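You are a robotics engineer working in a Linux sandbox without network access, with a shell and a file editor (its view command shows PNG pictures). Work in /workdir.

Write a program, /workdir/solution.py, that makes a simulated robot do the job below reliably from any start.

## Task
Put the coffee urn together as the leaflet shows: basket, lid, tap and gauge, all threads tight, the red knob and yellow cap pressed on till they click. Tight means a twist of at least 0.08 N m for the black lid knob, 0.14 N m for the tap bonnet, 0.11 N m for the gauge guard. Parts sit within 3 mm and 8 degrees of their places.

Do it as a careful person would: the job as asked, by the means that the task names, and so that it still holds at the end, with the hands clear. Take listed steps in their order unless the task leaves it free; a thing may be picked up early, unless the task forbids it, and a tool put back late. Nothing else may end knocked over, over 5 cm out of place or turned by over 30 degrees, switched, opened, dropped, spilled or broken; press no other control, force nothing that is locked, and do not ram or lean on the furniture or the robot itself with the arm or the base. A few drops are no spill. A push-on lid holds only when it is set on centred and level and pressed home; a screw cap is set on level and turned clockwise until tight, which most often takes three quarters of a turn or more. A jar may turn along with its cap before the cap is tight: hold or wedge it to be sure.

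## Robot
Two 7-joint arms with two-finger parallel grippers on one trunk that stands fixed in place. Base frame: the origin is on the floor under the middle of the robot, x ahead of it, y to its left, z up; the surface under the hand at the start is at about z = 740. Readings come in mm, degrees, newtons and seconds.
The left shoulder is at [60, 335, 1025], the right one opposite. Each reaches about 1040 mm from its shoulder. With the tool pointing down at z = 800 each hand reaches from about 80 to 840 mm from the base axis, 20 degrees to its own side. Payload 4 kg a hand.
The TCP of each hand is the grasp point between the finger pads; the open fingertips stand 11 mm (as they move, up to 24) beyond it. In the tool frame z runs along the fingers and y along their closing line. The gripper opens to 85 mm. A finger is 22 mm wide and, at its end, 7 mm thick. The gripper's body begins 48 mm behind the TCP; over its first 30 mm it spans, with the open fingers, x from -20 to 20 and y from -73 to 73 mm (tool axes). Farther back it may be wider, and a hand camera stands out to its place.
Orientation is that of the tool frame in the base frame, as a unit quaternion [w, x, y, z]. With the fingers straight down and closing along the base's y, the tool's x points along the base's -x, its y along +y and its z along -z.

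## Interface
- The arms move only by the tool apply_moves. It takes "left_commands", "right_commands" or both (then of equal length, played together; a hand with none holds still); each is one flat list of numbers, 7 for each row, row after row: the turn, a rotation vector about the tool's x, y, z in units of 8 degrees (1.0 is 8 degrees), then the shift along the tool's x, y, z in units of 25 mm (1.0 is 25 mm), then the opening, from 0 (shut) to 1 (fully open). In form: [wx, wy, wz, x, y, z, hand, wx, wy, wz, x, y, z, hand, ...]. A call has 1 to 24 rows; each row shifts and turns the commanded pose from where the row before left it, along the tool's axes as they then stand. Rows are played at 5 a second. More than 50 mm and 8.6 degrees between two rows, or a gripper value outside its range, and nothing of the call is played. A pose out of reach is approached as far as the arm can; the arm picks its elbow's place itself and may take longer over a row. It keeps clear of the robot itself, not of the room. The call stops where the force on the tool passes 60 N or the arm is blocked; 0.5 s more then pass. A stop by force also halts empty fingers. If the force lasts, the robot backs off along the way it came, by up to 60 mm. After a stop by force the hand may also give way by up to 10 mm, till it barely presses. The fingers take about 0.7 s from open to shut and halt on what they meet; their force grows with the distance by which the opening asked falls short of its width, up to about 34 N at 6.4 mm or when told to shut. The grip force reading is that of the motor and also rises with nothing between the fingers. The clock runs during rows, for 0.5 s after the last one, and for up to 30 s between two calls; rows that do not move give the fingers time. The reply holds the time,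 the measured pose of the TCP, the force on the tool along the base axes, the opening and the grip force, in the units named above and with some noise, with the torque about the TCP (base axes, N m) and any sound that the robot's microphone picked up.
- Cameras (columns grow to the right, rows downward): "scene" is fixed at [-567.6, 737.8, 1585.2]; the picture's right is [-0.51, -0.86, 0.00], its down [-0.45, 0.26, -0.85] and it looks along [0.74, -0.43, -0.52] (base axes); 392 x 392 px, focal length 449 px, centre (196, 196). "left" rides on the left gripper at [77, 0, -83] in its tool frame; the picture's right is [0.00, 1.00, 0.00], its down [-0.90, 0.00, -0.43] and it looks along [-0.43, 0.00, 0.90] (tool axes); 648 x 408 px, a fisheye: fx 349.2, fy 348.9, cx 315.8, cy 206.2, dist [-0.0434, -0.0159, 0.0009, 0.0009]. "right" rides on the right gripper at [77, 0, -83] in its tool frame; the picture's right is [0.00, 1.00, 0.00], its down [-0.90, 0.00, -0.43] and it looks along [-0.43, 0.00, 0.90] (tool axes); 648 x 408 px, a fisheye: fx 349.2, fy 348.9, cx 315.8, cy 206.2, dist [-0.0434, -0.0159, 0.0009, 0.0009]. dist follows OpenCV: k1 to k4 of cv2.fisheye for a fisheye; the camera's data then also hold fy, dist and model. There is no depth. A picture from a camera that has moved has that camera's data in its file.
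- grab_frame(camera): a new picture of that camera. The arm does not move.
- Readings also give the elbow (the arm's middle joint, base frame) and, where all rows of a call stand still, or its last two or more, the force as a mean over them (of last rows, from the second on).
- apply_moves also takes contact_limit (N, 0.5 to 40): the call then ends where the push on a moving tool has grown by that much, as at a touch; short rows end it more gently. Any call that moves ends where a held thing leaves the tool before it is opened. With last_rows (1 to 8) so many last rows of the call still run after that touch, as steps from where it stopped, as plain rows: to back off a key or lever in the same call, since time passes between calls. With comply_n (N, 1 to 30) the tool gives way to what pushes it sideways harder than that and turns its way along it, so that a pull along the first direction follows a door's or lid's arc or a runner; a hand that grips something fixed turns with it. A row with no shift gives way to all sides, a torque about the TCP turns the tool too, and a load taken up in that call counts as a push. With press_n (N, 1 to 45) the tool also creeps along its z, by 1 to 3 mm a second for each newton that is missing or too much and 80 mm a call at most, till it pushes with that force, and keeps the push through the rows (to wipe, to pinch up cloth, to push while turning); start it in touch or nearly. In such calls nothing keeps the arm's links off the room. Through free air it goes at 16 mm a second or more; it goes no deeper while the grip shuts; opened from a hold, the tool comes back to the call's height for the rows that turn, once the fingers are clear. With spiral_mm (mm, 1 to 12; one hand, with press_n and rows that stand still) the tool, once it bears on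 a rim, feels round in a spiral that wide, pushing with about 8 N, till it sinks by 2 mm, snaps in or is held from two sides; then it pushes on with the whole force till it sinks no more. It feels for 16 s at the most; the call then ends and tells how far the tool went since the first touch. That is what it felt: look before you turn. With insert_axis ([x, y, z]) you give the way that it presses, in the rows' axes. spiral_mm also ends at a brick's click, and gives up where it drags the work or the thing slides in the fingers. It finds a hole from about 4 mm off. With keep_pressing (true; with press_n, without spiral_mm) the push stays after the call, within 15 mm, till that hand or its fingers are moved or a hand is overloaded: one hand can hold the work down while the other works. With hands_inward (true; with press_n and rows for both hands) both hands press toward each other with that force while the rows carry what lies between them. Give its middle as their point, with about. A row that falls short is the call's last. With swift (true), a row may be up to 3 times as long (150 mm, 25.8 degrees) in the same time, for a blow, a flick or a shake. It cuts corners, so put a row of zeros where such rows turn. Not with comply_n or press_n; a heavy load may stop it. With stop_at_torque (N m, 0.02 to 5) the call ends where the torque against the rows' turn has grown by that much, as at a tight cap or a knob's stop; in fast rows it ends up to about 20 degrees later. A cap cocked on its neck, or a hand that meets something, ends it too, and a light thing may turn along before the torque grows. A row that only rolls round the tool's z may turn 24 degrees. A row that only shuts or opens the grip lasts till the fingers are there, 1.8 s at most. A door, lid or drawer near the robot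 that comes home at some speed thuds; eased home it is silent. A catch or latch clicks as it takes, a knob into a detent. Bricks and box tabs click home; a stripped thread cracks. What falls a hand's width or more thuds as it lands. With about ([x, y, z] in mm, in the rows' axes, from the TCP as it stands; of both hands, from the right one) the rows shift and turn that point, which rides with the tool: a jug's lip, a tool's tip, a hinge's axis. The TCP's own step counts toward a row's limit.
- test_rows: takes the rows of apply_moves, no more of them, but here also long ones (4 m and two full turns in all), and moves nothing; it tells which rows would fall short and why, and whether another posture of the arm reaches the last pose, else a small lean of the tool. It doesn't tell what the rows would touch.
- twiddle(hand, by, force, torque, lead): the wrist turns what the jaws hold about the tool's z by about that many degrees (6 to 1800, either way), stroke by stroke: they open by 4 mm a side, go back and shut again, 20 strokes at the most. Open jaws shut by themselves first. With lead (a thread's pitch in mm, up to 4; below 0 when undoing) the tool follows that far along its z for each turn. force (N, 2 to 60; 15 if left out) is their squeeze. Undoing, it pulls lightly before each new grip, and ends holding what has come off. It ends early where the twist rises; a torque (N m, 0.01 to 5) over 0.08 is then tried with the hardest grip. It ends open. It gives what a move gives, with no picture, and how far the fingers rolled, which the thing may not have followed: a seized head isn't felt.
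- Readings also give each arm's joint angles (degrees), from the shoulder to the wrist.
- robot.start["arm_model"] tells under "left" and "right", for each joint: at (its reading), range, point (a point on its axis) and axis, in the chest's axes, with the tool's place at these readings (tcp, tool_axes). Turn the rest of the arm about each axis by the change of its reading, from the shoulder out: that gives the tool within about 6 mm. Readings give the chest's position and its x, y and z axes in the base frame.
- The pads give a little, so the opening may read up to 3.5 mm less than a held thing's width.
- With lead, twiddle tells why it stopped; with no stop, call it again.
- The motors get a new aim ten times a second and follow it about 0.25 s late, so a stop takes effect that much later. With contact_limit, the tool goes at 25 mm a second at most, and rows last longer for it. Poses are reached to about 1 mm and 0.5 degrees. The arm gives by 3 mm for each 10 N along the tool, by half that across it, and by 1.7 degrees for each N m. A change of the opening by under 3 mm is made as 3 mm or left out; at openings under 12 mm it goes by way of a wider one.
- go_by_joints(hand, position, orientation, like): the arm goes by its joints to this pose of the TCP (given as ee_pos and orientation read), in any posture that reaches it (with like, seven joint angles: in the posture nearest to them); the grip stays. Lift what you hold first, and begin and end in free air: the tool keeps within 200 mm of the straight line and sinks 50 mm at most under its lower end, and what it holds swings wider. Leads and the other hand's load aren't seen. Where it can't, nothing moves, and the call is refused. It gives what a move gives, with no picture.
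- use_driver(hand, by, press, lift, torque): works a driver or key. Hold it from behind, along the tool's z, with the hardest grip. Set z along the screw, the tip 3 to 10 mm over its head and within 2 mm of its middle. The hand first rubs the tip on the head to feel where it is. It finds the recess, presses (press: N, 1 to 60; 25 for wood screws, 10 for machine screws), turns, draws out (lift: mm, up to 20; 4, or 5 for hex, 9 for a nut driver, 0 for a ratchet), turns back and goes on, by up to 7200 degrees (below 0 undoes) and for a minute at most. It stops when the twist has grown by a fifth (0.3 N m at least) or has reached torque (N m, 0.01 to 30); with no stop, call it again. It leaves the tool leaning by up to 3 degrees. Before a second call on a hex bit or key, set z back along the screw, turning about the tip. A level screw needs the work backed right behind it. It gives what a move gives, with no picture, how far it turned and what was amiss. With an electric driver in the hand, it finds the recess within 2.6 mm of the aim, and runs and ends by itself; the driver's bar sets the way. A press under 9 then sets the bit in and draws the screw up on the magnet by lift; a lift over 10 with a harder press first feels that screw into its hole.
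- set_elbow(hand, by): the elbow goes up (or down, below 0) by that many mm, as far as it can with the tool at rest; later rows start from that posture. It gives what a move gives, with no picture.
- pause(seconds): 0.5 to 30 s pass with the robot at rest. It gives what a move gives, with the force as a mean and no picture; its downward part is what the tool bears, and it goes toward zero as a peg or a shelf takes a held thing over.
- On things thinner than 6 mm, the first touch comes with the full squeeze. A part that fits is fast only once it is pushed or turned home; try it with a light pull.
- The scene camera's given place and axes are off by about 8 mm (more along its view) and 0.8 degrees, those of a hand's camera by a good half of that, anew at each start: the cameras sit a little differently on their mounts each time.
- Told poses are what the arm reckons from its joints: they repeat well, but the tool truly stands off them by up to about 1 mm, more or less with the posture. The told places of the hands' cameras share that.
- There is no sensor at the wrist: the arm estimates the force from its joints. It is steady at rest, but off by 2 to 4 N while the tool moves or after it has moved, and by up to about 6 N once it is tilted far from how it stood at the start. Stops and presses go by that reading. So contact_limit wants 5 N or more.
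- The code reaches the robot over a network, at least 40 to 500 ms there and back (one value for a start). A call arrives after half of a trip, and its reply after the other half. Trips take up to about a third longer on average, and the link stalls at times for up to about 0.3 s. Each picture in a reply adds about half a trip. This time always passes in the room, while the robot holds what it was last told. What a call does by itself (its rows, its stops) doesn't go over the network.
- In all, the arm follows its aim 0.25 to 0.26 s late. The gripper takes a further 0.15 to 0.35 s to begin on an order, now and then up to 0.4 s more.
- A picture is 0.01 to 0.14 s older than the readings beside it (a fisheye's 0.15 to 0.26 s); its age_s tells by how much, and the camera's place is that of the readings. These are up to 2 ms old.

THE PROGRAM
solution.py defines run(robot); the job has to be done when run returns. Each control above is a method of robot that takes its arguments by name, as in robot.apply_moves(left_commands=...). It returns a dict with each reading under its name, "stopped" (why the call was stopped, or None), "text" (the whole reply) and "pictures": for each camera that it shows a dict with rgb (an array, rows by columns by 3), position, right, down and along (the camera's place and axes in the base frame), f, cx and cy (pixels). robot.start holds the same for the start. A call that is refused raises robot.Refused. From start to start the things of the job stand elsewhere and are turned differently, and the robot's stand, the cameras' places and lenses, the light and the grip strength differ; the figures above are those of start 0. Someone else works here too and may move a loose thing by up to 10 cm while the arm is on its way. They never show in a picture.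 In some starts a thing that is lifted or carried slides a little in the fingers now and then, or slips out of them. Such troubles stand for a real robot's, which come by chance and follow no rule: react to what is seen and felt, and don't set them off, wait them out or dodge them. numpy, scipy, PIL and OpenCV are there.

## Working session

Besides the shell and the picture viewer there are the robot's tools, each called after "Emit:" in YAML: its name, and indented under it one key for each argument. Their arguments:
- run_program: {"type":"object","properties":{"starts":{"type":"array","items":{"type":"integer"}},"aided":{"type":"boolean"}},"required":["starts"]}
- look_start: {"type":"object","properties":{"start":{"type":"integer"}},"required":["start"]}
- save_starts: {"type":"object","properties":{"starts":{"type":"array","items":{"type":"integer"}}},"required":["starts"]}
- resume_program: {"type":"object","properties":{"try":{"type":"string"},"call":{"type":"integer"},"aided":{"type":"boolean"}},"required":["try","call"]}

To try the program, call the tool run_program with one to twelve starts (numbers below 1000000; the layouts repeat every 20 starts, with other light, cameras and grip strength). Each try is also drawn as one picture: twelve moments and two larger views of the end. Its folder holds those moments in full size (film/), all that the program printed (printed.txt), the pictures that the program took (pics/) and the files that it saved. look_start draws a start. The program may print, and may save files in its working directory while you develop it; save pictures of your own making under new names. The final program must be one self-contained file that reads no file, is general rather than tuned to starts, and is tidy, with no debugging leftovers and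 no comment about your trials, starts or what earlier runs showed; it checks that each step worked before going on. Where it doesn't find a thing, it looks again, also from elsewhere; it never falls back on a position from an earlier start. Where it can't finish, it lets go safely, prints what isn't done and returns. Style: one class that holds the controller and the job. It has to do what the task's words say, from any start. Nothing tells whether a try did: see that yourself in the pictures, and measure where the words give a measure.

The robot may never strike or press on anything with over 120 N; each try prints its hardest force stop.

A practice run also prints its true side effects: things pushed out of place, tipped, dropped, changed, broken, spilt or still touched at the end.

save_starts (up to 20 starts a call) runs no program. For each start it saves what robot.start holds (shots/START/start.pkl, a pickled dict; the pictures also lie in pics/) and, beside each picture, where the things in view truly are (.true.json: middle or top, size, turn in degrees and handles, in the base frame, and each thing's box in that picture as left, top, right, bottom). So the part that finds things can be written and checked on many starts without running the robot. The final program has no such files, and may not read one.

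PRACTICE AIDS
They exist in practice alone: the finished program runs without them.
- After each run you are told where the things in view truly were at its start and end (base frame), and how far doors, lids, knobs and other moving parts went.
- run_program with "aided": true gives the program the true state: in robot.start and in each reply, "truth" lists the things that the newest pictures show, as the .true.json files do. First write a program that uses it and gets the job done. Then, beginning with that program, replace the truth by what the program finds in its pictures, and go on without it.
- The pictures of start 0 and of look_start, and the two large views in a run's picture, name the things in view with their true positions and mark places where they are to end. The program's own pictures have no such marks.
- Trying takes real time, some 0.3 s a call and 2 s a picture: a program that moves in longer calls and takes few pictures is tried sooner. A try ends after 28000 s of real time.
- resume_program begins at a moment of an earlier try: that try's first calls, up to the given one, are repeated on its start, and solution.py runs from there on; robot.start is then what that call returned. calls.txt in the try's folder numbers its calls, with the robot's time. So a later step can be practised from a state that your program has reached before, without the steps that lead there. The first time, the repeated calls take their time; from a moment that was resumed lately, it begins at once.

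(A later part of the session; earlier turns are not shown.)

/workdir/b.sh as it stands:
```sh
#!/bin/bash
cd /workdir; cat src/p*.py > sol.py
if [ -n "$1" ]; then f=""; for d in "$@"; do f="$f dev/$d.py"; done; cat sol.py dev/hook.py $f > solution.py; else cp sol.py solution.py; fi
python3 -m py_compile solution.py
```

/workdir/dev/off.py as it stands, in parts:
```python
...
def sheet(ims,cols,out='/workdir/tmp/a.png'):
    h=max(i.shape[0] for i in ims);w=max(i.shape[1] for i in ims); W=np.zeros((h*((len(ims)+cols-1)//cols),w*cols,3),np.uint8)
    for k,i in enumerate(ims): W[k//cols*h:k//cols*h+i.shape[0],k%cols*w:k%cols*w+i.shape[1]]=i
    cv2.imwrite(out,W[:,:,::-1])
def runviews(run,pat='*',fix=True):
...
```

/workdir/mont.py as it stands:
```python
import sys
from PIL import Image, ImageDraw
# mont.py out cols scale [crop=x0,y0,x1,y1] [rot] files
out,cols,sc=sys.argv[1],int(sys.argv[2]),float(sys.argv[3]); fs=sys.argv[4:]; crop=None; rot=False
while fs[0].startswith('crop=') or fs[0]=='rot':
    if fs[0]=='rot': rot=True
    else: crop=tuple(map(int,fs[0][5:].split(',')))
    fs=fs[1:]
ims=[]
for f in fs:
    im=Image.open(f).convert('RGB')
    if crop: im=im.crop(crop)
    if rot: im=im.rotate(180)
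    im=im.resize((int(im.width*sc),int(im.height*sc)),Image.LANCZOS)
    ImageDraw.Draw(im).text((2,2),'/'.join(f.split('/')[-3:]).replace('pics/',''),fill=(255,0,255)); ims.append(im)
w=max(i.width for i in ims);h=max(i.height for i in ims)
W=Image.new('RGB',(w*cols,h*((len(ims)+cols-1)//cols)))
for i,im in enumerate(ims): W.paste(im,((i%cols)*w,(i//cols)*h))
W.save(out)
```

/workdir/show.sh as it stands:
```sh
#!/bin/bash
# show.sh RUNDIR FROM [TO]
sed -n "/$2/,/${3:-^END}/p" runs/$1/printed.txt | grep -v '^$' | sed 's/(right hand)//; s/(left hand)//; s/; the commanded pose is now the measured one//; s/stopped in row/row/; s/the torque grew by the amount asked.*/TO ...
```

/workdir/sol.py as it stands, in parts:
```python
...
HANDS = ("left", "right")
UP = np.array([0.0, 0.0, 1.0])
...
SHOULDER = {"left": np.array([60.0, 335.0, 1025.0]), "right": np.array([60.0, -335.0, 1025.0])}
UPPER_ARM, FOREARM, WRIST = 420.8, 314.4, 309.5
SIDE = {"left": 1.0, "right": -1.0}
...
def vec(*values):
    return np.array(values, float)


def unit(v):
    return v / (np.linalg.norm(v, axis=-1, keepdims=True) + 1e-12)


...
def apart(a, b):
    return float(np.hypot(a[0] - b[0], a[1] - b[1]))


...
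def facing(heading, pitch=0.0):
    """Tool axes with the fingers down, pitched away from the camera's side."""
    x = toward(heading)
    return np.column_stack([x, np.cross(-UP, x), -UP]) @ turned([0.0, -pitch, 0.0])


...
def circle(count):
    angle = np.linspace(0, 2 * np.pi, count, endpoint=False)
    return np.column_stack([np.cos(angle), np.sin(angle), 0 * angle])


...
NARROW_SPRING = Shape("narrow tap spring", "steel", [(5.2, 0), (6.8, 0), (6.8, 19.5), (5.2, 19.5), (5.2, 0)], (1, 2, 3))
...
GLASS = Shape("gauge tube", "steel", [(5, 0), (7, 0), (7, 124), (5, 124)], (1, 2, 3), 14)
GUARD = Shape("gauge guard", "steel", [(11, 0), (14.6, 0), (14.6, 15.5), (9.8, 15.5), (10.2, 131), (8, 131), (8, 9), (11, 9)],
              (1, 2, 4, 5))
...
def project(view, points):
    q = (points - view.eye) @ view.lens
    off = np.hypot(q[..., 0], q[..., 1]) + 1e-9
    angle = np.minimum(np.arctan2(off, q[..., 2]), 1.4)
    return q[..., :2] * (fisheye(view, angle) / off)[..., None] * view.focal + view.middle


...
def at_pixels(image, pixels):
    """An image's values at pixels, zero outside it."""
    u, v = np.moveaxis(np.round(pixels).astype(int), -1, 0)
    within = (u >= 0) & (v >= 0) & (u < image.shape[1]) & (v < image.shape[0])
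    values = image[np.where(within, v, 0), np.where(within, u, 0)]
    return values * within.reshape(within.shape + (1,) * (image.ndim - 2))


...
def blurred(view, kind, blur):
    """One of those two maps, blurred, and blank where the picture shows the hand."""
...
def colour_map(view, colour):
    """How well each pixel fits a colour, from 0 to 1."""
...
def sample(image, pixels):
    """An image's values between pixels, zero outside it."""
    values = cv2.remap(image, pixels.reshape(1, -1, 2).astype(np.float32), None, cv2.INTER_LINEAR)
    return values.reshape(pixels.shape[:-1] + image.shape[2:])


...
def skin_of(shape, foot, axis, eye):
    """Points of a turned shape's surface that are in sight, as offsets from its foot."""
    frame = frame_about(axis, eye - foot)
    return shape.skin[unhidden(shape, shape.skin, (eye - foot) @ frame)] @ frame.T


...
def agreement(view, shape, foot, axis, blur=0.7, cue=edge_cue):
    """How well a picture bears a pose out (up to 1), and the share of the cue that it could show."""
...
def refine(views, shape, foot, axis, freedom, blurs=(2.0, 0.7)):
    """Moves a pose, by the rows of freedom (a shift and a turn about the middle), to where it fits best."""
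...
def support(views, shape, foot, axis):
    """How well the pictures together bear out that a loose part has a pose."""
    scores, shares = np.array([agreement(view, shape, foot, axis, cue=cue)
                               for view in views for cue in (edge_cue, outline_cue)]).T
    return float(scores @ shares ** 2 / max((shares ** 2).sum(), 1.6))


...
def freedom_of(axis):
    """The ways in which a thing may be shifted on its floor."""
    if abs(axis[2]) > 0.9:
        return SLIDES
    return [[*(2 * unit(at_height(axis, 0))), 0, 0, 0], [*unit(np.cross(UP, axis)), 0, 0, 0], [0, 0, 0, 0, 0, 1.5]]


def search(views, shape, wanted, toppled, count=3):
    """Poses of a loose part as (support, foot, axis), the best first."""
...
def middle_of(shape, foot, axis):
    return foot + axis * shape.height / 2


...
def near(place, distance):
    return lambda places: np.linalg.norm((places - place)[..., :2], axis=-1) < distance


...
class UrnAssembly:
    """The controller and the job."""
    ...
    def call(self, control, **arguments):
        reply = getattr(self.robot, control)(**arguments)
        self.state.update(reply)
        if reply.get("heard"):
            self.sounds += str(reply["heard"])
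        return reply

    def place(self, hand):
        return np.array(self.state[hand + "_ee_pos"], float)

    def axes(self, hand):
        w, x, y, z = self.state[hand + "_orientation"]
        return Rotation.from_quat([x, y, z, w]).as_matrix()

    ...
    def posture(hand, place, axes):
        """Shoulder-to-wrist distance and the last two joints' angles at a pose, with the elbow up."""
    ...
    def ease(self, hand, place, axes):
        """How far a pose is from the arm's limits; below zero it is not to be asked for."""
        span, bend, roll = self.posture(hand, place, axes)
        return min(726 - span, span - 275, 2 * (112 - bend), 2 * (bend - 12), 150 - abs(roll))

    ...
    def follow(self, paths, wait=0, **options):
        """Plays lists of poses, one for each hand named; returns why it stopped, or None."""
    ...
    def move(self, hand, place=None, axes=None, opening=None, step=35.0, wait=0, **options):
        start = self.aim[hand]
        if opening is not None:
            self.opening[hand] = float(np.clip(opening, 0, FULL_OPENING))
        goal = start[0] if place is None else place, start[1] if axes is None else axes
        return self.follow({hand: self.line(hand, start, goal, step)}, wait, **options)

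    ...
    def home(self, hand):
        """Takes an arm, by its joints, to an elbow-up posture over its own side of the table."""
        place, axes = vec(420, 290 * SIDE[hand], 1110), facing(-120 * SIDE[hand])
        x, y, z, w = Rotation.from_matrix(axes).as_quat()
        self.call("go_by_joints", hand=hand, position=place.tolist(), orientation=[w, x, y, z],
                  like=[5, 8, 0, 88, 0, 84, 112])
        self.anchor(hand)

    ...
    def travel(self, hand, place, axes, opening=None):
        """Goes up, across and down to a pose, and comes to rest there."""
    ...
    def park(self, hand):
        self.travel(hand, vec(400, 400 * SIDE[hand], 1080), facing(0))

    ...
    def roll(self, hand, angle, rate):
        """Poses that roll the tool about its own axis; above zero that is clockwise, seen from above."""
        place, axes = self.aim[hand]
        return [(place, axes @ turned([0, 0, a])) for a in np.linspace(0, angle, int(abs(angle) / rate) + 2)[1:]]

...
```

View /workdir/tmp/a.png

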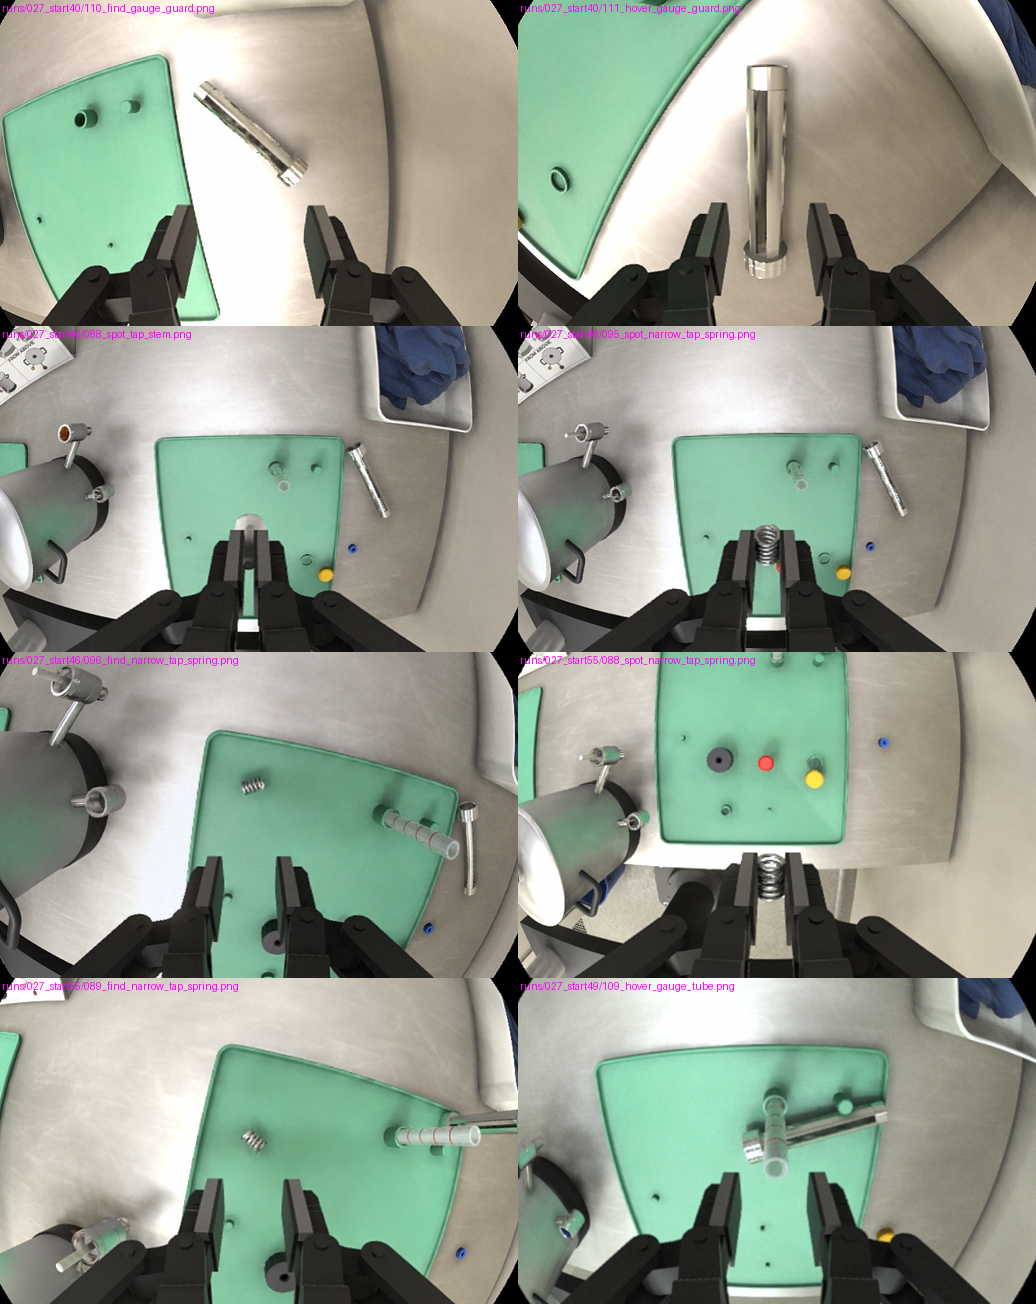

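```bash
cd /workdir
grep -h -B1 HEARD runs/027_*/printed.txt | grep -v '^--' | cut -c1-60 | paste - - | cut -c1-130; for s in 40 46 49 55; do echo $s; ./show.sh 027_start$s '== black' '== seat' | grep turn | awk '{print $2,$NF}' | tr '\n' ' '; ./show.sh 027_start$s '== tap bonnet' '== red' | grep turn | awk '{print $2,$7,$NF}' | tr '\n' ' '; echo; done; ./show.sh 027_start49 '== tap bonnet' '== red' | grep -vE 'turn' ;  ./show.sh 027_start43 '== gauge guard' | tail -22
```

```text
   press 14 t=756.8 r [615.2  38.  903.6] hd -31.0 lean [ 0.	      HEARD snap t 758.5
   press 26 t=829.5 r [612.6 -23.3 904. ] hd -30.9 lean [ 0.	      HEARD snap t 831.4
   press 26 t=1068.3 r [521.2 -67.1 978.2] hd -77.5 lean [ 0	      HEARD snap t 1070.2
   press 20 t=885.0 r [615.8 -99.9 903.2] hd -27.8 lean [-0.	      HEARD snap t 886.7
40
28 TORQUE 34 TORQUE 87 868.4] 35.4 175 865. 34.8 263 865.1] 34.6 351 865.3] 33.9 439 863.7] 34.7 483 864.6] TORQUE 571 868.6] 33.7 658 863.5] 34.4 711 862.7] TORQUE 799 866.9] 34.1 887 862.6] 35.4 975 862.2] 34.8 1062 860.7] TORQUE 1079 865.6] TORQUE 
46
220 38.7 440 38.7 504 TORQUE 724 39.0 738 TORQUE 958 38.8 1081 TORQUE 1093 TORQUE 
49
220 44.0 440 43.9 456 TORQUE 505 TORQUE 725 43.5 946 43.8 949 TORQUE 1083 TORQUE 1106 TORQUE 24 869. TORQUE 112 871.1] 43.6 200 867. 43.4 288 865.9] 43.7 375 865.2] 44.2 463 865.8] 42.9 551 864.3] 43.9 639 864.7] 43.3 728 -100.8 43.9 816 -101.1 43.5 904 -101.5 43.9 992 -101.2 43.6 1080 864.4] 42.9 1168 863.7] 44.3 1256 862.5] 44.4 1344 862.7] 43.7 1374 862.7] TORQUE 1381 866.2] TORQUE 
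55
220 37.6 330 TORQUE 550 37.9 770 38.6 990 37.8 1069 TORQUE 1078 TORQUE 
== tap bonnet t=694 call 364
 found 0.77 [ 490.53 -300.67 756.5 ] [0. 0. 1.] true [490.0, -301.0, 756.0] z[745.0, 768.0]
 hover tap bonnet [ 490.33 -300.44 745. ] 0.80 [-0.2 0.23 0. ] 30.0 0.0
 held [-0.42 0. 30.6 ] 36.0
 grip tap bonnet [0.53 0. 0. ] [0.56 1. 4. ]
 aim tap bonnet tap 0.7 [612.86 -97.87 799. ] [-0.12 0.02 0. ]
 true guide - inhand [613.0, -97.0, 947.0] z[935.0, 958.0]
 bias [ 0.34 -0.51 0. ]
 lower tap bonnet [ 1. -0.32 0.5 ] t=717.0 r [614.3 -98.4 872.1] hd -27.5 F [-2.1 -1.4 5.3] Tz 0.17 w 36.0 43.5 
 tight (np.float64(1381.5612394406023), True)
 seat tap bonnet [0.15 1. ] [0.72 1. ] [ 0.04 -2.09 -4. ]
 SEATED tap bonnet [614.0, -99.0, 847.0] z[835.0, 858.0] want 835.5
== red tap knob t=860 call 434
 tight (1144.719168237246, True)
 seat gauge guard [0.64 1. ] [0.66 1. ] [ 0.5 -0.27 -0.79]
 SEATED gauge guard [521.0, -68.0, 887.0] z[821.0, 952.0] want 821.5
== gauge cap t=1030 call 459
 found 0.85 [ 416.57 -496.62 749.5 ] [0. 0. 1.] true [417.0, -496.0, 750.0] z[740.0, 759.0]
 hover gauge cap [ 416.61 -497.07 740. ] 0.58 [ 0.04 -0.46 0. ] 0.0 0.0
 held [ 0.31 -0. 30.29] 24.8
 grip gauge cap [0.13 0. 0. ] [ 0.21 0. -4. ]
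 aim gauge cap gauge guard 0.67 [520.84 -68.48 821.5 ] [ 0.68 -0.46 22.5 ]
 true guide [521.0, -68.0, 887.0] z[821.0, 952.0] inhand [521.0, -69.0, 1016.0] tilt 1 z[1006.0, 1026.0]
 bias [ 0.16 -0.35 0. ]
 lower gauge cap [0.4 0.7 3.01] t=1059.7 r [521. -67.5 981.3] hd -77.5 F [-0.3 0.3 -0.9] Tz -0.04 w 24.8 32.3 row 4 : TOUCH
 lower gauge cap [-0.09 0.7 0.21] t=1062.7 r [520.9 -67.5 978.5] hd -77.5 F [-0.3 1.8 0.1] Tz 0.15 w 24.8 32.2 row 3 : TOUCH
 press 14 t=1064.6 r [521. -67.4 978.3] hd -77.5 F [-0.5 1.3 13.4] Tz 0.13 w 24.8 32.6 
 press 20 t=1066.5 r [521.1 -67.5 978.1] hd -77.4 F [-1.8 1.7 19.3] Tz 0.09 w 24.8 32.7 
 press 26 t=1068.3 r [521.2 -67.1 978.2] hd -77.5 F [-2.2 1.5 25.9] Tz 0.13 w 24.8 32.3 
 HEARD snap t 1070.2
 press 31 t=1070.2 r [520.8 -67. 972.7] hd -77.5 F [-3.1 -0.2 27.3] Tz 0.07 w 24.8 32.9 snap
 click True
 seat gauge cap [0.32 1. ] [0.7 1. ] [-1.81 6.72 -6.37]
 SEATED gauge cap [521.0, -68.0, 956.0] z[946.0, 965.0] want 946
END t 1078.9 fitted 16
```

```bash
cd /workdir && python3 - <<'E'
import re,glob,collections
S=collections.defaultdict(list);A=collections.defaultdict(list);H=collections.defaultdict(list);L=collections.defaultdict(list)
for d in sorted(glob.glob('runs/027_*')):
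    for l in open(d+'/printed.txt'):
        m=re.match(r'   seat (.*?) \[ *(\S+)',l)
        if m: S[m[1]].append(m[2])
        m=re.match(r'   aim (.*?) (\S+) \[',l)
        if m and '50' not in d: A[m[1]].append(m[2])
        m=re.match(r'   hover (.*?) \[.*?\] (\S+)',l)
        if m: H[m[1]].append(m[2][:4])
        m=re.match(r'   lower (.*?) \[',l)
        if m and '50' not in d: L[m[1]].append(d[-2:])
for k in S: print(k,'| seat',*S[k],'| hover',*H[k][:6],'| lowers',len(L[k]),'/',len(set(L[k])))
for k in A: print(k,*A[k])
E
```

```text
pump tube | seat 0.54 0.6 0.56 0.5 0.4 | hover 0.45 0.55 0.55 0.54 0.47 0.50 | lowers 5 / 5
wide basket spring | seat 0.24 0.18 0.32 0.23 0.25 | hover 0.65 0.69 0.60 0.55 0.67 | lowers 5 / 5
coffee basket | seat 0.62 0.67 0.66 0.4 0.59 | hover 0.41 0.44 0.45 0.30 0.22 | lowers 5 / 5
mesh filter | seat 0.68 0.66 0.68 0.69 0.71 | hover 0.80 0.77 0.79 0.69 0.78 | lowers 5 / 5
water spreader | seat 0.65 0.75 0.76 0.74 0.77 | hover 0.69 0.67 0.68 0.63 0.60 0.64 | lowers 5 / 5
urn lid | seat 0.54 0.64 0.51 0.3 0.62 | hover 0.58 0.53 0.03 0.62 0.40 0.65 | lowers 11 / 5
black lid knob | seat 0.53 0.5 0.5 0.47 0.58 | hover 0.39 0.57 0.58 0.48 0.62 | lowers 5 / 5
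seat cup | seat 0.01 0.17 0. 0.02 0.12 | hover 0.77 0.71 0.67 0.68 0.76 | lowers 5 / 5
tap stem | seat 0.44 0.45 0.42 0.45 0.31 | hover 0.47 0.55 0.67 0.68 0.46 0.53 | lowers 6 / 5
narrow tap spring | seat 0.46 0.4 0.46 | hover 0.50 0.64 0.52 0.07 0.41 0.43 | lowers 3 / 3
tap bonnet | seat 0.6 0.6 0.15 | hover 0.83 0.82 0.80 | lowers 3 / 3
red tap knob | seat 0.71 0.58 0.58 | hover 0.62 0.62 0.54 | lowers 3 / 3
gauge seal | seat 0.17 0.22 0.25 | hover 0.79 0.80 0.71 | lowers 3 / 3
gauge tube | seat 0.65 0.71 | hover 0.35 0.33 0.16 0.16 0.17 0.15 | lowers 2 / 2
gauge guard | seat 0.64 | hover 0.64 0.65 0.66 0.66 0.63 | lowers 2 / 1
gauge cap | seat 0.32 | hover 0.58 | lowers 2 / 1
pump tube urn's rim 0.67 0.76 0.74 0.55 0.72
wide basket spring pump tube 0.58 0.57 0.53 0.62 0.6
coffee basket pump tube 0.45 0.55 0.55 0.62 0.38
mesh filter coffee basket 0.81 0.84 0.78 0.75 0.78
water spreader coffee basket 0.62 0.62 0.61 0.49 0.6
urn lid urn's rim 0.39 0.44 0.44 0.32 0.29 0.4
black lid knob urn lid 0.37 0.49 0.4 0.4 0.5
seat cup tap 0.72 0.72 0.79 0.73 0.72
tap stem tap 0.71 0.82 0.8 0.8 0.81
narrow tap spring tap 0.66 0.71 0.7
tap bonnet tap 0.71 0.69 0.7
red tap knob tap bonnet 0.62 0.62 0.65
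gauge seal gauge socket 0.53 0.55 0.66
gauge tube gauge socket 0.6 0.77
gauge guard gauge tube 0.33
gauge cap gauge guard 0.67
```

```bash
cd /workdir && cat >> dev/hook.py <<'E'
def swivel(j,h):
    al=unit(j.place(h)-WRIST*j.axes(h)[:,2]-SHOULDER[h]); up=unit(UP-al[2]*al); e=vec(*j.state[h+'_elbow'])-SHOULDER[h]
    return np.degrees(np.arctan2(SIDE[h]*e@np.cross(up,al),e@up))
E
cat > dev/d3.py <<'E'
def run(robot):
    j=UrnAssembly(robot); h='right'
    def p(t): print(t,'t%.1f'%j.state['t'],'sw %.0f'%swivel(j,h),j.state[h+'_elbow'],j.state[h+'_joint angles'],j.place(h))
    for x in HANDS: j.home(x)
    p('home'); j.park('left')
    for k in range(2):
      for x,y,z,hd,pt in [(400,400*-1,1080,0,0),(500,100,1080,45,0),(500,100,1080,150,0),(500,100,1080,-65,0),(500,100,1080,150,0),(500,100,1080,-65,0),(500,-400,950,0,0),(330,-200,950,40,0),(520,0,1100,-77,0),(520,-400,930,0,-12),(520,-400,930,40,-55)]:
        j.travel(h,vec(x,y,z),facing(hd,pt)); p(str((x,y,z,hd,pt)))
        if k and abs(swivel(j,h))>12:
            r=j.call('set_elbow',hand=h,by=300); p('   up '+str(r.get('stopped')))
    print(r['text'][:300])
    # torque noise
    j.travel(h,vec(500,-200,1000),facing(60))
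    for thr in (0.16,0.2,0.25):
        n=[]
        for k in range(5):
            j.move(h,axes=facing(100),wait=1)
            n.append(''.join('X' if j.follow({h:j.roll(h,24,8)},stop_at_torque=thr) else '.' for i in range(6)))
        print(thr,n)
E
./b.sh d3
```

```text
(no output)
```

Emit:
run_program:
  starts: [43]
  aided: true

```text
start 43: the program crashed; ended at 66 s after 19 calls; force stops 0; side effects: none; picture: runs/028_start43/film.png
truly, at the start (base frame, mm): coffee urn body middle [580.0, 12.0, 847.0], turned -8.0 degrees; pump tube middle [690.0, 227.0, 827.0], turned -91.0 degrees; wide basket spring middle [575.0, -191.0, 756.0], turned -90.0 degrees; coffee basket middle [510.0, 254.0, 769.0], turned -91.0 degrees; mesh filter middle [507.0, 398.0, 756.0], turned -91.0 degrees; water spreader middle [665.0, -226.0, 753.0], turned -90.0 degrees; urn lid middle [669.0, 370.0, 766.0], turned -91.0 degrees; seat cup middle [465.0, -191.0, 754.0], turned -90.0 degrees; tap stem middle [465.0, -256.0, 776.0], turned -90.0 degrees; narrow tap spring middle [572.0, -478.0, 750.0], turned 162.0 degrees; gauge seal middle [500.0, -396.0, 749.0], turned 59.0 degrees; gauge tube middle [690.0, -331.0, 807.0], turned -90.0 degrees; black lid knob middle [693.0, -476.0, 754.0], turned -39.0 degrees; tap bonnet middle [540.0, -251.0, 756.0], turned -90.0 degrees; red tap knob middle [535.0, -316.0, 760.0], turned -90.0 degrees; gauge guard middle [690.0, -391.0, 810.0], turned -90.0 degrees
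truly, at the end (base frame, mm): coffee urn body middle [580.0, 12.0, 847.0], turned -8.0 degrees; pump tube middle [690.0, 227.0, 827.0], turned -91.0 degrees; wide basket spring middle [575.0, -191.0, 756.0], turned -90.0 degrees; coffee basket middle [510.0, 254.0, 769.0], turned -91.0 degrees; mesh filter middle [507.0, 398.0, 756.0], turned -91.0 degrees; water spreader middle [665.0, -226.0, 753.0], turned -90.0 degrees; urn lid middle [669.0, 370.0, 766.0], turned -91.0 degrees; seat cup middle [465.0, -191.0, 754.0], turned -90.0 degrees; tap stem middle [465.0, -256.0, 776.0], turned -90.0 degrees; narrow tap spring middle [572.0, -478.0, 750.0], turned 162.0 degrees; gauge seal middle [500.0, -396.0, 749.0], turned 59.0 degrees; gauge tube middle [690.0, -331.0, 807.0], turned -90.0 degrees; black lid knob middle [693.0, -476.0, 754.0], turned -39.0 degrees; tap bonnet middle [540.0, -251.0, 756.0], turned -90.0 degrees; red tap knob middle [535.0, -316.0, 760.0], turned -90.0 degrees; gauge guard middle [690.0, -391.0, 810.0], turned -90.0 degrees
home t6.3 sw 1 [110.1, -332.0, 1443.1] [3.5, 6.9, -3.1, 87.4, 0.5, 85.9, 113.5] [ 420.  -290.5 1109.9]
(400, -400, 1080, 0, 0) t14.6 sw -1 [96.1, -337.0, 1443.8] [-1.8, 4.7, 11.2, 95.4, -1.2, 79.8, 13.1] [ 400.  -399.2 1079.4]
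(500, 100, 1080, 45, 0) t20.0 sw 9 [293.2, -124.0, 1309.0] [42.5, 47.7, -7.4, 27.7, 5.7, 104.5, -1.1] [ 500.8   99.5 1080.3]
(500, 100, 1080, 150, 0) t23.9 sw 21 [307.2, -134.1, 1302.9] [39.5, 48.9, -21.4, 26.9, 16.7, 105.4, 100.8] [ 500.5   99.9 1079.9]
(500, 100, 1080, -65, 0) t31.2 sw -5 [280.0, -108.1, 1307.0] [46.3, 47.7, 8.9, 27.1, -6.7, 105.4, -107.0] [ 500.3   99.8 1080.2]
(500, 100, 1080, 150, 0) t38.6 sw 21 [307.0, -134.0, 1303.9] [39.5, 48.8, -20.6, 27.0, 15.8, 105.3, 100.9] [ 500.2   99.6 1080. ]
(500, 100, 1080, -65, 0) t45.9 sw -6 [277.1, -108.2, 1309.1] [46.6, 47.4, 9.9, 27.7, -7.4, 105.0, -106.6] [ 499.9   99.9 1080.5]
(500, -400, 950, 0, 0) t51.5 sw -1 [227.0, -356.0, 1410.1] [-7.2, 23.6, 2.9, 95.0, -1.3, 61.3, 10.3] [ 499.9 -400.   950.1]
(330, -200, 950, 40, 0) t54.1 sw 2 [105.9, -325.9, 1443.0] [12.4, 6.5, -14.5, 119.2, 2.1, 54.6, 12.3] [ 329.4 -200.5  951. ]
(520, 0, 1100, -77, 0) t58.2 sw -2 [265.8, -178.9, 1359.0] [37.5, 37.4, 5.2, 43.3, -3.3, 99.5, -110.8] [ 519.6   -0.2 1100.3]
(520, -400, 930, 0, -12) t62.0 sw 4 [202.9, -376.0, 1418.1] [-15.8, 21.1, -7.5, 105.1, 1.4, 42.4, 8.1] [ 519.7 -400.2  930.6]
Traceback (most recent call last):
  File "solution.py", line 1427, in run
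    j.travel(h,vec(x,y,z),facing(hd,pt)); p(str((x,y,z,hd,pt)))
    ~~~~~~~~^^^^^^^^^^^^^^^^^^^^^^^^^^^^
  File "solution.py", line 855, in travel
    raise Setback(f"the {hand} arm was stopped on its way ({stop})")
<run_path>.Setback: the right arm was stopped on its way (stopped in row 11 (right hand): the arm was blocked (upper arm on something outside); the commanded pose is now the measured one)
```

```bash
cd /workdir && ls runs/028_start43/film | tr '\n' ' '; ls runs/027_start40/film | tr '\n' ' '; python3 mont.py tmp/a.png 2 1.5 $(ls runs/028_start43/film/* | grep -iv 'right\|left' | tail -2); python3 - <<'E'
from sol import *
U=UrnAssembly
print(U.posture('right',vec(520,-400,930),facing(40,-55)), vec(520,-400,930)-WRIST*facing(40,-55)[:,2])
print(U.posture('right',vec(550,-400,810),facing(-140,-55)), vec(550,-400,810)-WRIST*facing(-140,-55)[:,2])
print(U.posture('right',vec(550,-400,810),facing(40,-55)), vec(550,-400,810)-WRIST*facing(40,-55)[:,2])
E
```

```text
00_0s.png 01_6s.png 02_15s.png 03_20s.png 04_30s.png 05_37s.png 06_37s.png 07_44s.png 08_50s.png 09_58s.png 10_66s.png 11_66s.png 00_0s.png 01_39s.png 02_65s.png 03_107s.png 04_154s.png 05_197s.png 06_301s.png 07_373s.png 08_520s.png 09_720s.png 10_799s.png 11_922s.png (np.float64(359.7501209268808), np.float64(55.021972472772454), 147.70425128433828) [ 325.78662324 -562.96437281 1107.52190705]
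(np.float64(692.2063064775206), np.float64(111.94661356183053), -149.24863191264419) [ 744.21337676 -237.03562719  987.52190705]
(np.float64(375.3159858162065), np.float64(53.49379074362353), 168.23381279888773) [ 355.78662324 -562.96437281  987.52190705]
```

View /workdir/tmp/a.png

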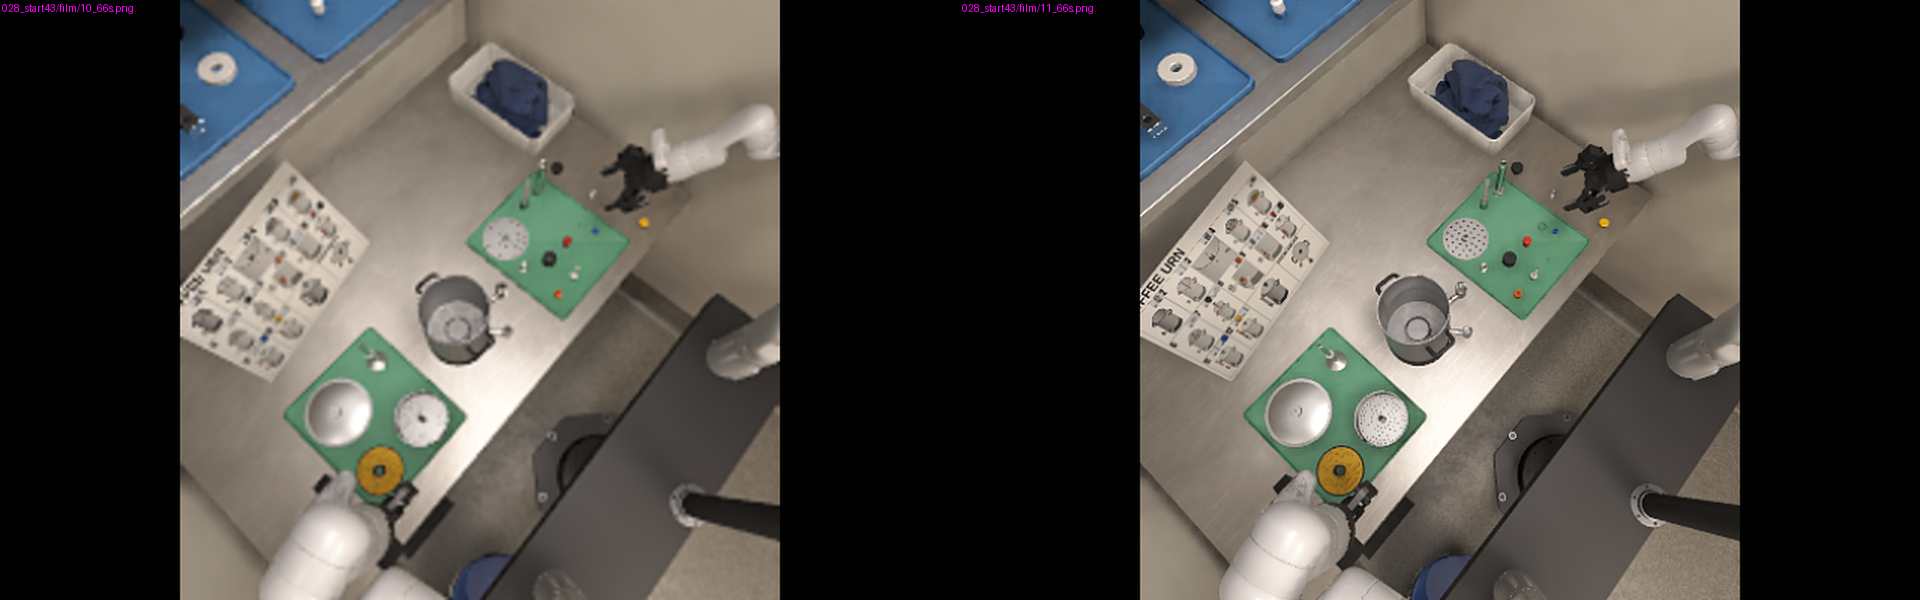

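```bash
cd /workdir && cat > dev/d3.py <<'E'
def run(robot):
    j=UrnAssembly(robot); h='right'
    def p(t): print(t,'t%.1f'%j.state['t'],'sw %.0f'%swivel(j,h),j.state[h+'_elbow'],j.state[h+'_joint angles'],j.place(h))
    for x in HANDS: j.home(x)
    j.park('left')
    j.travel(h,vec(500,-200,1000),facing(60))
    for by in (-60,400):
        r=j.call('set_elbow',hand=h,by=by); p('elbow %d '%by+str(r.get('stopped')))
        j.move(h,vec(500,-200+by/10,1000),wait=1); p('   moved')
    for thr in (0.16,0.2,0.25):
        n=[]
        for k in range(5):
            j.move(h,axes=facing(100),wait=1)
            n.append(''.join('X' if j.follow({h:j.roll(h,23,8)},stop_at_torque=thr) else '.' for i in range(6)))
        print(thr,n)
    # tool z-offset etc.
    print([ (a['range']) for a in robot.start['arm_model']['right']['joints']] if 'joints' in robot.start['arm_model']['right'] else list(robot.start['arm_model']['right']))
E
./b.sh d3
```

```text
(no output)
```

Emit:
run_program:
  starts: [43]

```text
start 43: the program ran to its end; ended at 226 s after 114 calls; force stops 0; side effects: none; picture: runs/029_start43/film.png
truly, at the start (base frame, mm): coffee urn body middle [580.0, 12.0, 847.0], turned -8.0 degrees; pump tube middle [690.0, 227.0, 827.0], turned -91.0 degrees; wide basket spring middle [575.0, -191.0, 756.0], turned -90.0 degrees; coffee basket middle [510.0, 254.0, 769.0], turned -91.0 degrees; mesh filter middle [507.0, 398.0, 756.0], turned -91.0 degrees; water spreader middle [665.0, -226.0, 753.0], turned -90.0 degrees; urn lid middle [669.0, 370.0, 766.0], turned -91.0 degrees; seat cup middle [465.0, -191.0, 754.0], turned -90.0 degrees; tap stem middle [465.0, -256.0, 776.0], turned -90.0 degrees; narrow tap spring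 middle [572.0, -478.0, 750.0], turned 162.0 degrees; gauge seal middle [500.0, -396.0, 749.0], turned 59.0 degrees; gauge tube middle [690.0, -331.0, 807.0], turned -90.0 degrees; black lid knob middle [693.0, -476.0, 754.0], turned -39.0 degrees; tap bonnet middle [540.0, -251.0, 756.0], turned -90.0 degrees; red tap knob middle [535.0, -316.0, 760.0], turned -90.0 degrees; gauge guard middle [690.0, -391.0, 810.0], turned -90.0 degrees
truly, at the end (base frame, mm): coffee urn body middle [580.0, 12.0, 847.0], turned -8.0 degrees; pump tube middle [690.0, 227.0, 827.0], turned -91.0 degrees; wide basket spring middle [575.0, -191.0, 756.0], turned -90.0 degrees; coffee basket middle [510.0, 254.0, 769.0], turned -91.0 degrees; mesh filter middle [507.0, 398.0, 756.0], turned -91.0 degrees; water spreader middle [665.0, -226.0, 753.0], turned -90.0 degrees; urn lid middle [669.0, 370.0, 766.0], turned -91.0 degrees; seat cup middle [465.0, -191.0, 754.0], turned -90.0 degrees; tap stem middle [465.0, -256.0, 776.0], turned -90.0 degrees; narrow tap spring middle [572.0, -478.0, 750.0], turned 162.0 degrees; gauge seal middle [500.0, -396.0, 749.0], turned 59.0 degrees; gauge tube middle [690.0, -331.0, 807.0], turned -90.0 degrees; black lid knob middle [693.0, -476.0, 754.0], turned -39.0 degrees; tap bonnet middle [540.0, -251.0, 756.0], turned -90.0 degrees; red tap knob middle [535.0, -316.0, 760.0], turned -90.0 degrees; gauge guard middle [690.0, -391.0, 810.0], turned -90.0 degrees
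elbow -60 None t17.7 sw -45 [202.9, -111.0, 1355.0] [59.1, 37.5, 74.8, 88.0, -36.2, 82.5, 77.8] [ 500.8 -200.5 1000.1]
   moved t19.0 sw -44 [203.8, -113.9, 1357.1] [58.6, 37.1, 74.7, 88.4, -35.9, 82.2, 78.3] [ 500.2 -206.2 1000.4]
elbow 400 None t21.8 sw -10 [205.0, -246.7, 1411.0] [31.7, 23.0, 23.9, 87.7, -9.7, 71.3, 53.4] [ 500.2 -207.  1000.2]
   moved t23.2 sw -10 [208.0, -230.1, 1405.8] [35.8, 24.8, 22.5, 84.8, -9.7, 72.2, 47.7] [ 499.9 -160.5  999.9]
0.16 ['....X.', '.....X', 'X....X', '......', '......']
0.2 ['...X..', '......', '......', '......', '......']
0.25 ['......', '......', '......', '......', '......']
['at', 'range', 'point', 'axis', 'slides', 'tcp', 'tool_axes']
```

```bash
cd /workdir
./b.sh; cat > dev/t11.py <<'E'
from off import *
def T(v,n): return [t for t in v.meta['truth'] if t['name']==n][0]
def test(run,pat,p,lying=True):
    for v in runviews(run,pat):
        try: t=T(v,p.name)
        except IndexError: continue
        c=vec(*t['centre']); best=None
        for a in circle(36):
            f,ax=refine([v],p,c-a*p.height/2,a,freedom_of(a)); s=support([v],p,f,ax)
            if best is None or s>best[0]: best=(s,f,ax)
        s,f,ax=best; sk=project(v,f+skin_of(p,f,ax,v.eye)); col=sample(colour_map(v,p.colour),sk)[at_pixels(v.free,sk)].mean()
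        r=search([v],p,near(c,140),True,5)
        print(os.path.basename(v.path),'at truth %.2f'%s,'edge %.2f %.2f'%agreement(v,p,f,ax),'outl %.2f %.2f'%agreement(v,p,f,ax,cue=outline_cue),'col %.2f'%col,'search',[(round(x[0],2),round(apart(middle_of(p,*x[1:]),c))) for x in r[:3]])
if __name__=='__main__':
    test('027_start46','096*',NARROW_SPRING); test('027_start55','089*',NARROW_SPRING); test('027_start46','1*over_right*',NARROW_SPRING)
    test('027_start49','0[34]*over_right*',GUARD)
E
PYTHONPATH=dev:$PYTHONPATH python3 dev/t11.py 2>&1 | grep -v Warn; ls runs/027_start49/*over_right*.png | xargs -n1 basename | tr '\n' ' '
```

```text
  s,f,ax=best; sk=project(v,f+skin_of(p,f,ax,v.eye)); col=sample(colour_map(v,p.colour),sk)[at_pixels(v.free,sk)].mean()
  ret = ret.dtype.type(ret / rcount)
096_find_narrow_tap_spring at truth 0.25 edge 0.14 1.00 outl 0.35 1.00 col 0.52 search [(0.24, 0), (0.15, 141), (0.07, 133)]
089_find_narrow_tap_spring at truth 0.23 edge 0.10 1.00 outl 0.35 1.00 col 0.48 search [(0.22, 0), (0.16, 134), (0.1, 139)]
100_over_right at truth 0.00 edge 0.01 0.19 outl 0.00 0.26 col 0.25 search [(0.27, 119), (0.07, 114), (0.06, 133)]
101_over_right at truth 0.24 edge 0.15 1.00 outl 0.32 1.00 col 0.41 search [(0.31, 113), (0.22, 1), (0.08, 110)]
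102_over_right at truth 0.26 edge 0.17 1.00 outl 0.35 1.00 col 0.42 search [(0.26, 1), (0.08, 135), (0.08, 115)]
039_over_right at truth 0.05 edge -0.06 0.83 outl 0.15 0.86 col 0.76 search [(0.16, 138), (0.07, 129), (0.03, 115)]
040_over_right at truth 0.24 edge 0.19 1.00 outl 0.29 1.00 col 0.61 search [(0.17, 64), (0.14, 135), (0.14, 24)]
041_over_right at truth 0.25 edge 0.21 0.86 outl 0.30 0.89 col 0.64 search [(0.27, 136), (0.24, 134), (0.13, 71)]
042_over_right at truth 0.25 edge 0.15 1.00 outl 0.35 1.00 col 0.57 search [(0.28, 93), (0.25, 128), (0.24, 2)]
043_over_right at truth 0.25 edge 0.15 1.00 outl 0.36 1.00 col 0.60 search [(0.25, 86), (0.24, 1), (0.18, 140)]
044_over_right at truth 0.00 edge 0.00 0.00 outl 0.00 0.00 col nan search [(0.06, 138), (0.05, 131), (0.04, 133)]
015_over_right.png 016_over_right.png 017_over_right.png 018_over_right.png 019_over_right.png 020_over_right.png 039_over_right.png 040_over_right.png 041_over_right.png 042_over_right.png 043_over_right.png 044_over_right.png 
```

```bash
cd /workdir && cat > dev/t12.py <<'E'
from t11 import *
ims=[]
for run,pat,p in [('027_start46','096*',NARROW_SPRING),('027_start46','101*',NARROW_SPRING),('027_start49','042*',GUARD),('027_start49','10*find_gauge_tube*',GLASS)]:
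    v=runviews(run,pat)[0]; c=vec(*T(v,p.name)['centre']); px=project(v,c); h=75 if p in(GUARD,GLASS) else 40
    crop=lambda im: cv2.resize(cv2.getRectSubPix(im,(2*h,2*h),tuple(px)),(300,300),interpolation=cv2.INTER_CUBIC)
    g=lambda m: crop(cv2.cvtColor((np.clip(m,0,1)*255).astype(np.uint8),cv2.COLOR_GRAY2RGB))
    hue,sat,val=cv2.split(cv2.cvtColor(v.image/255,cv2.COLOR_RGB2HSV))
    ims+=[crop(v.rgb),g(colour_map(v,'steel')),g(sat*2),g(blurred(v,detail_map,.7)[...,0])]
sheet(ims,4)
E
PYTHONPATH=dev:$PYTHONPATH python3 dev/t12.py
```

```text
(no output)
```

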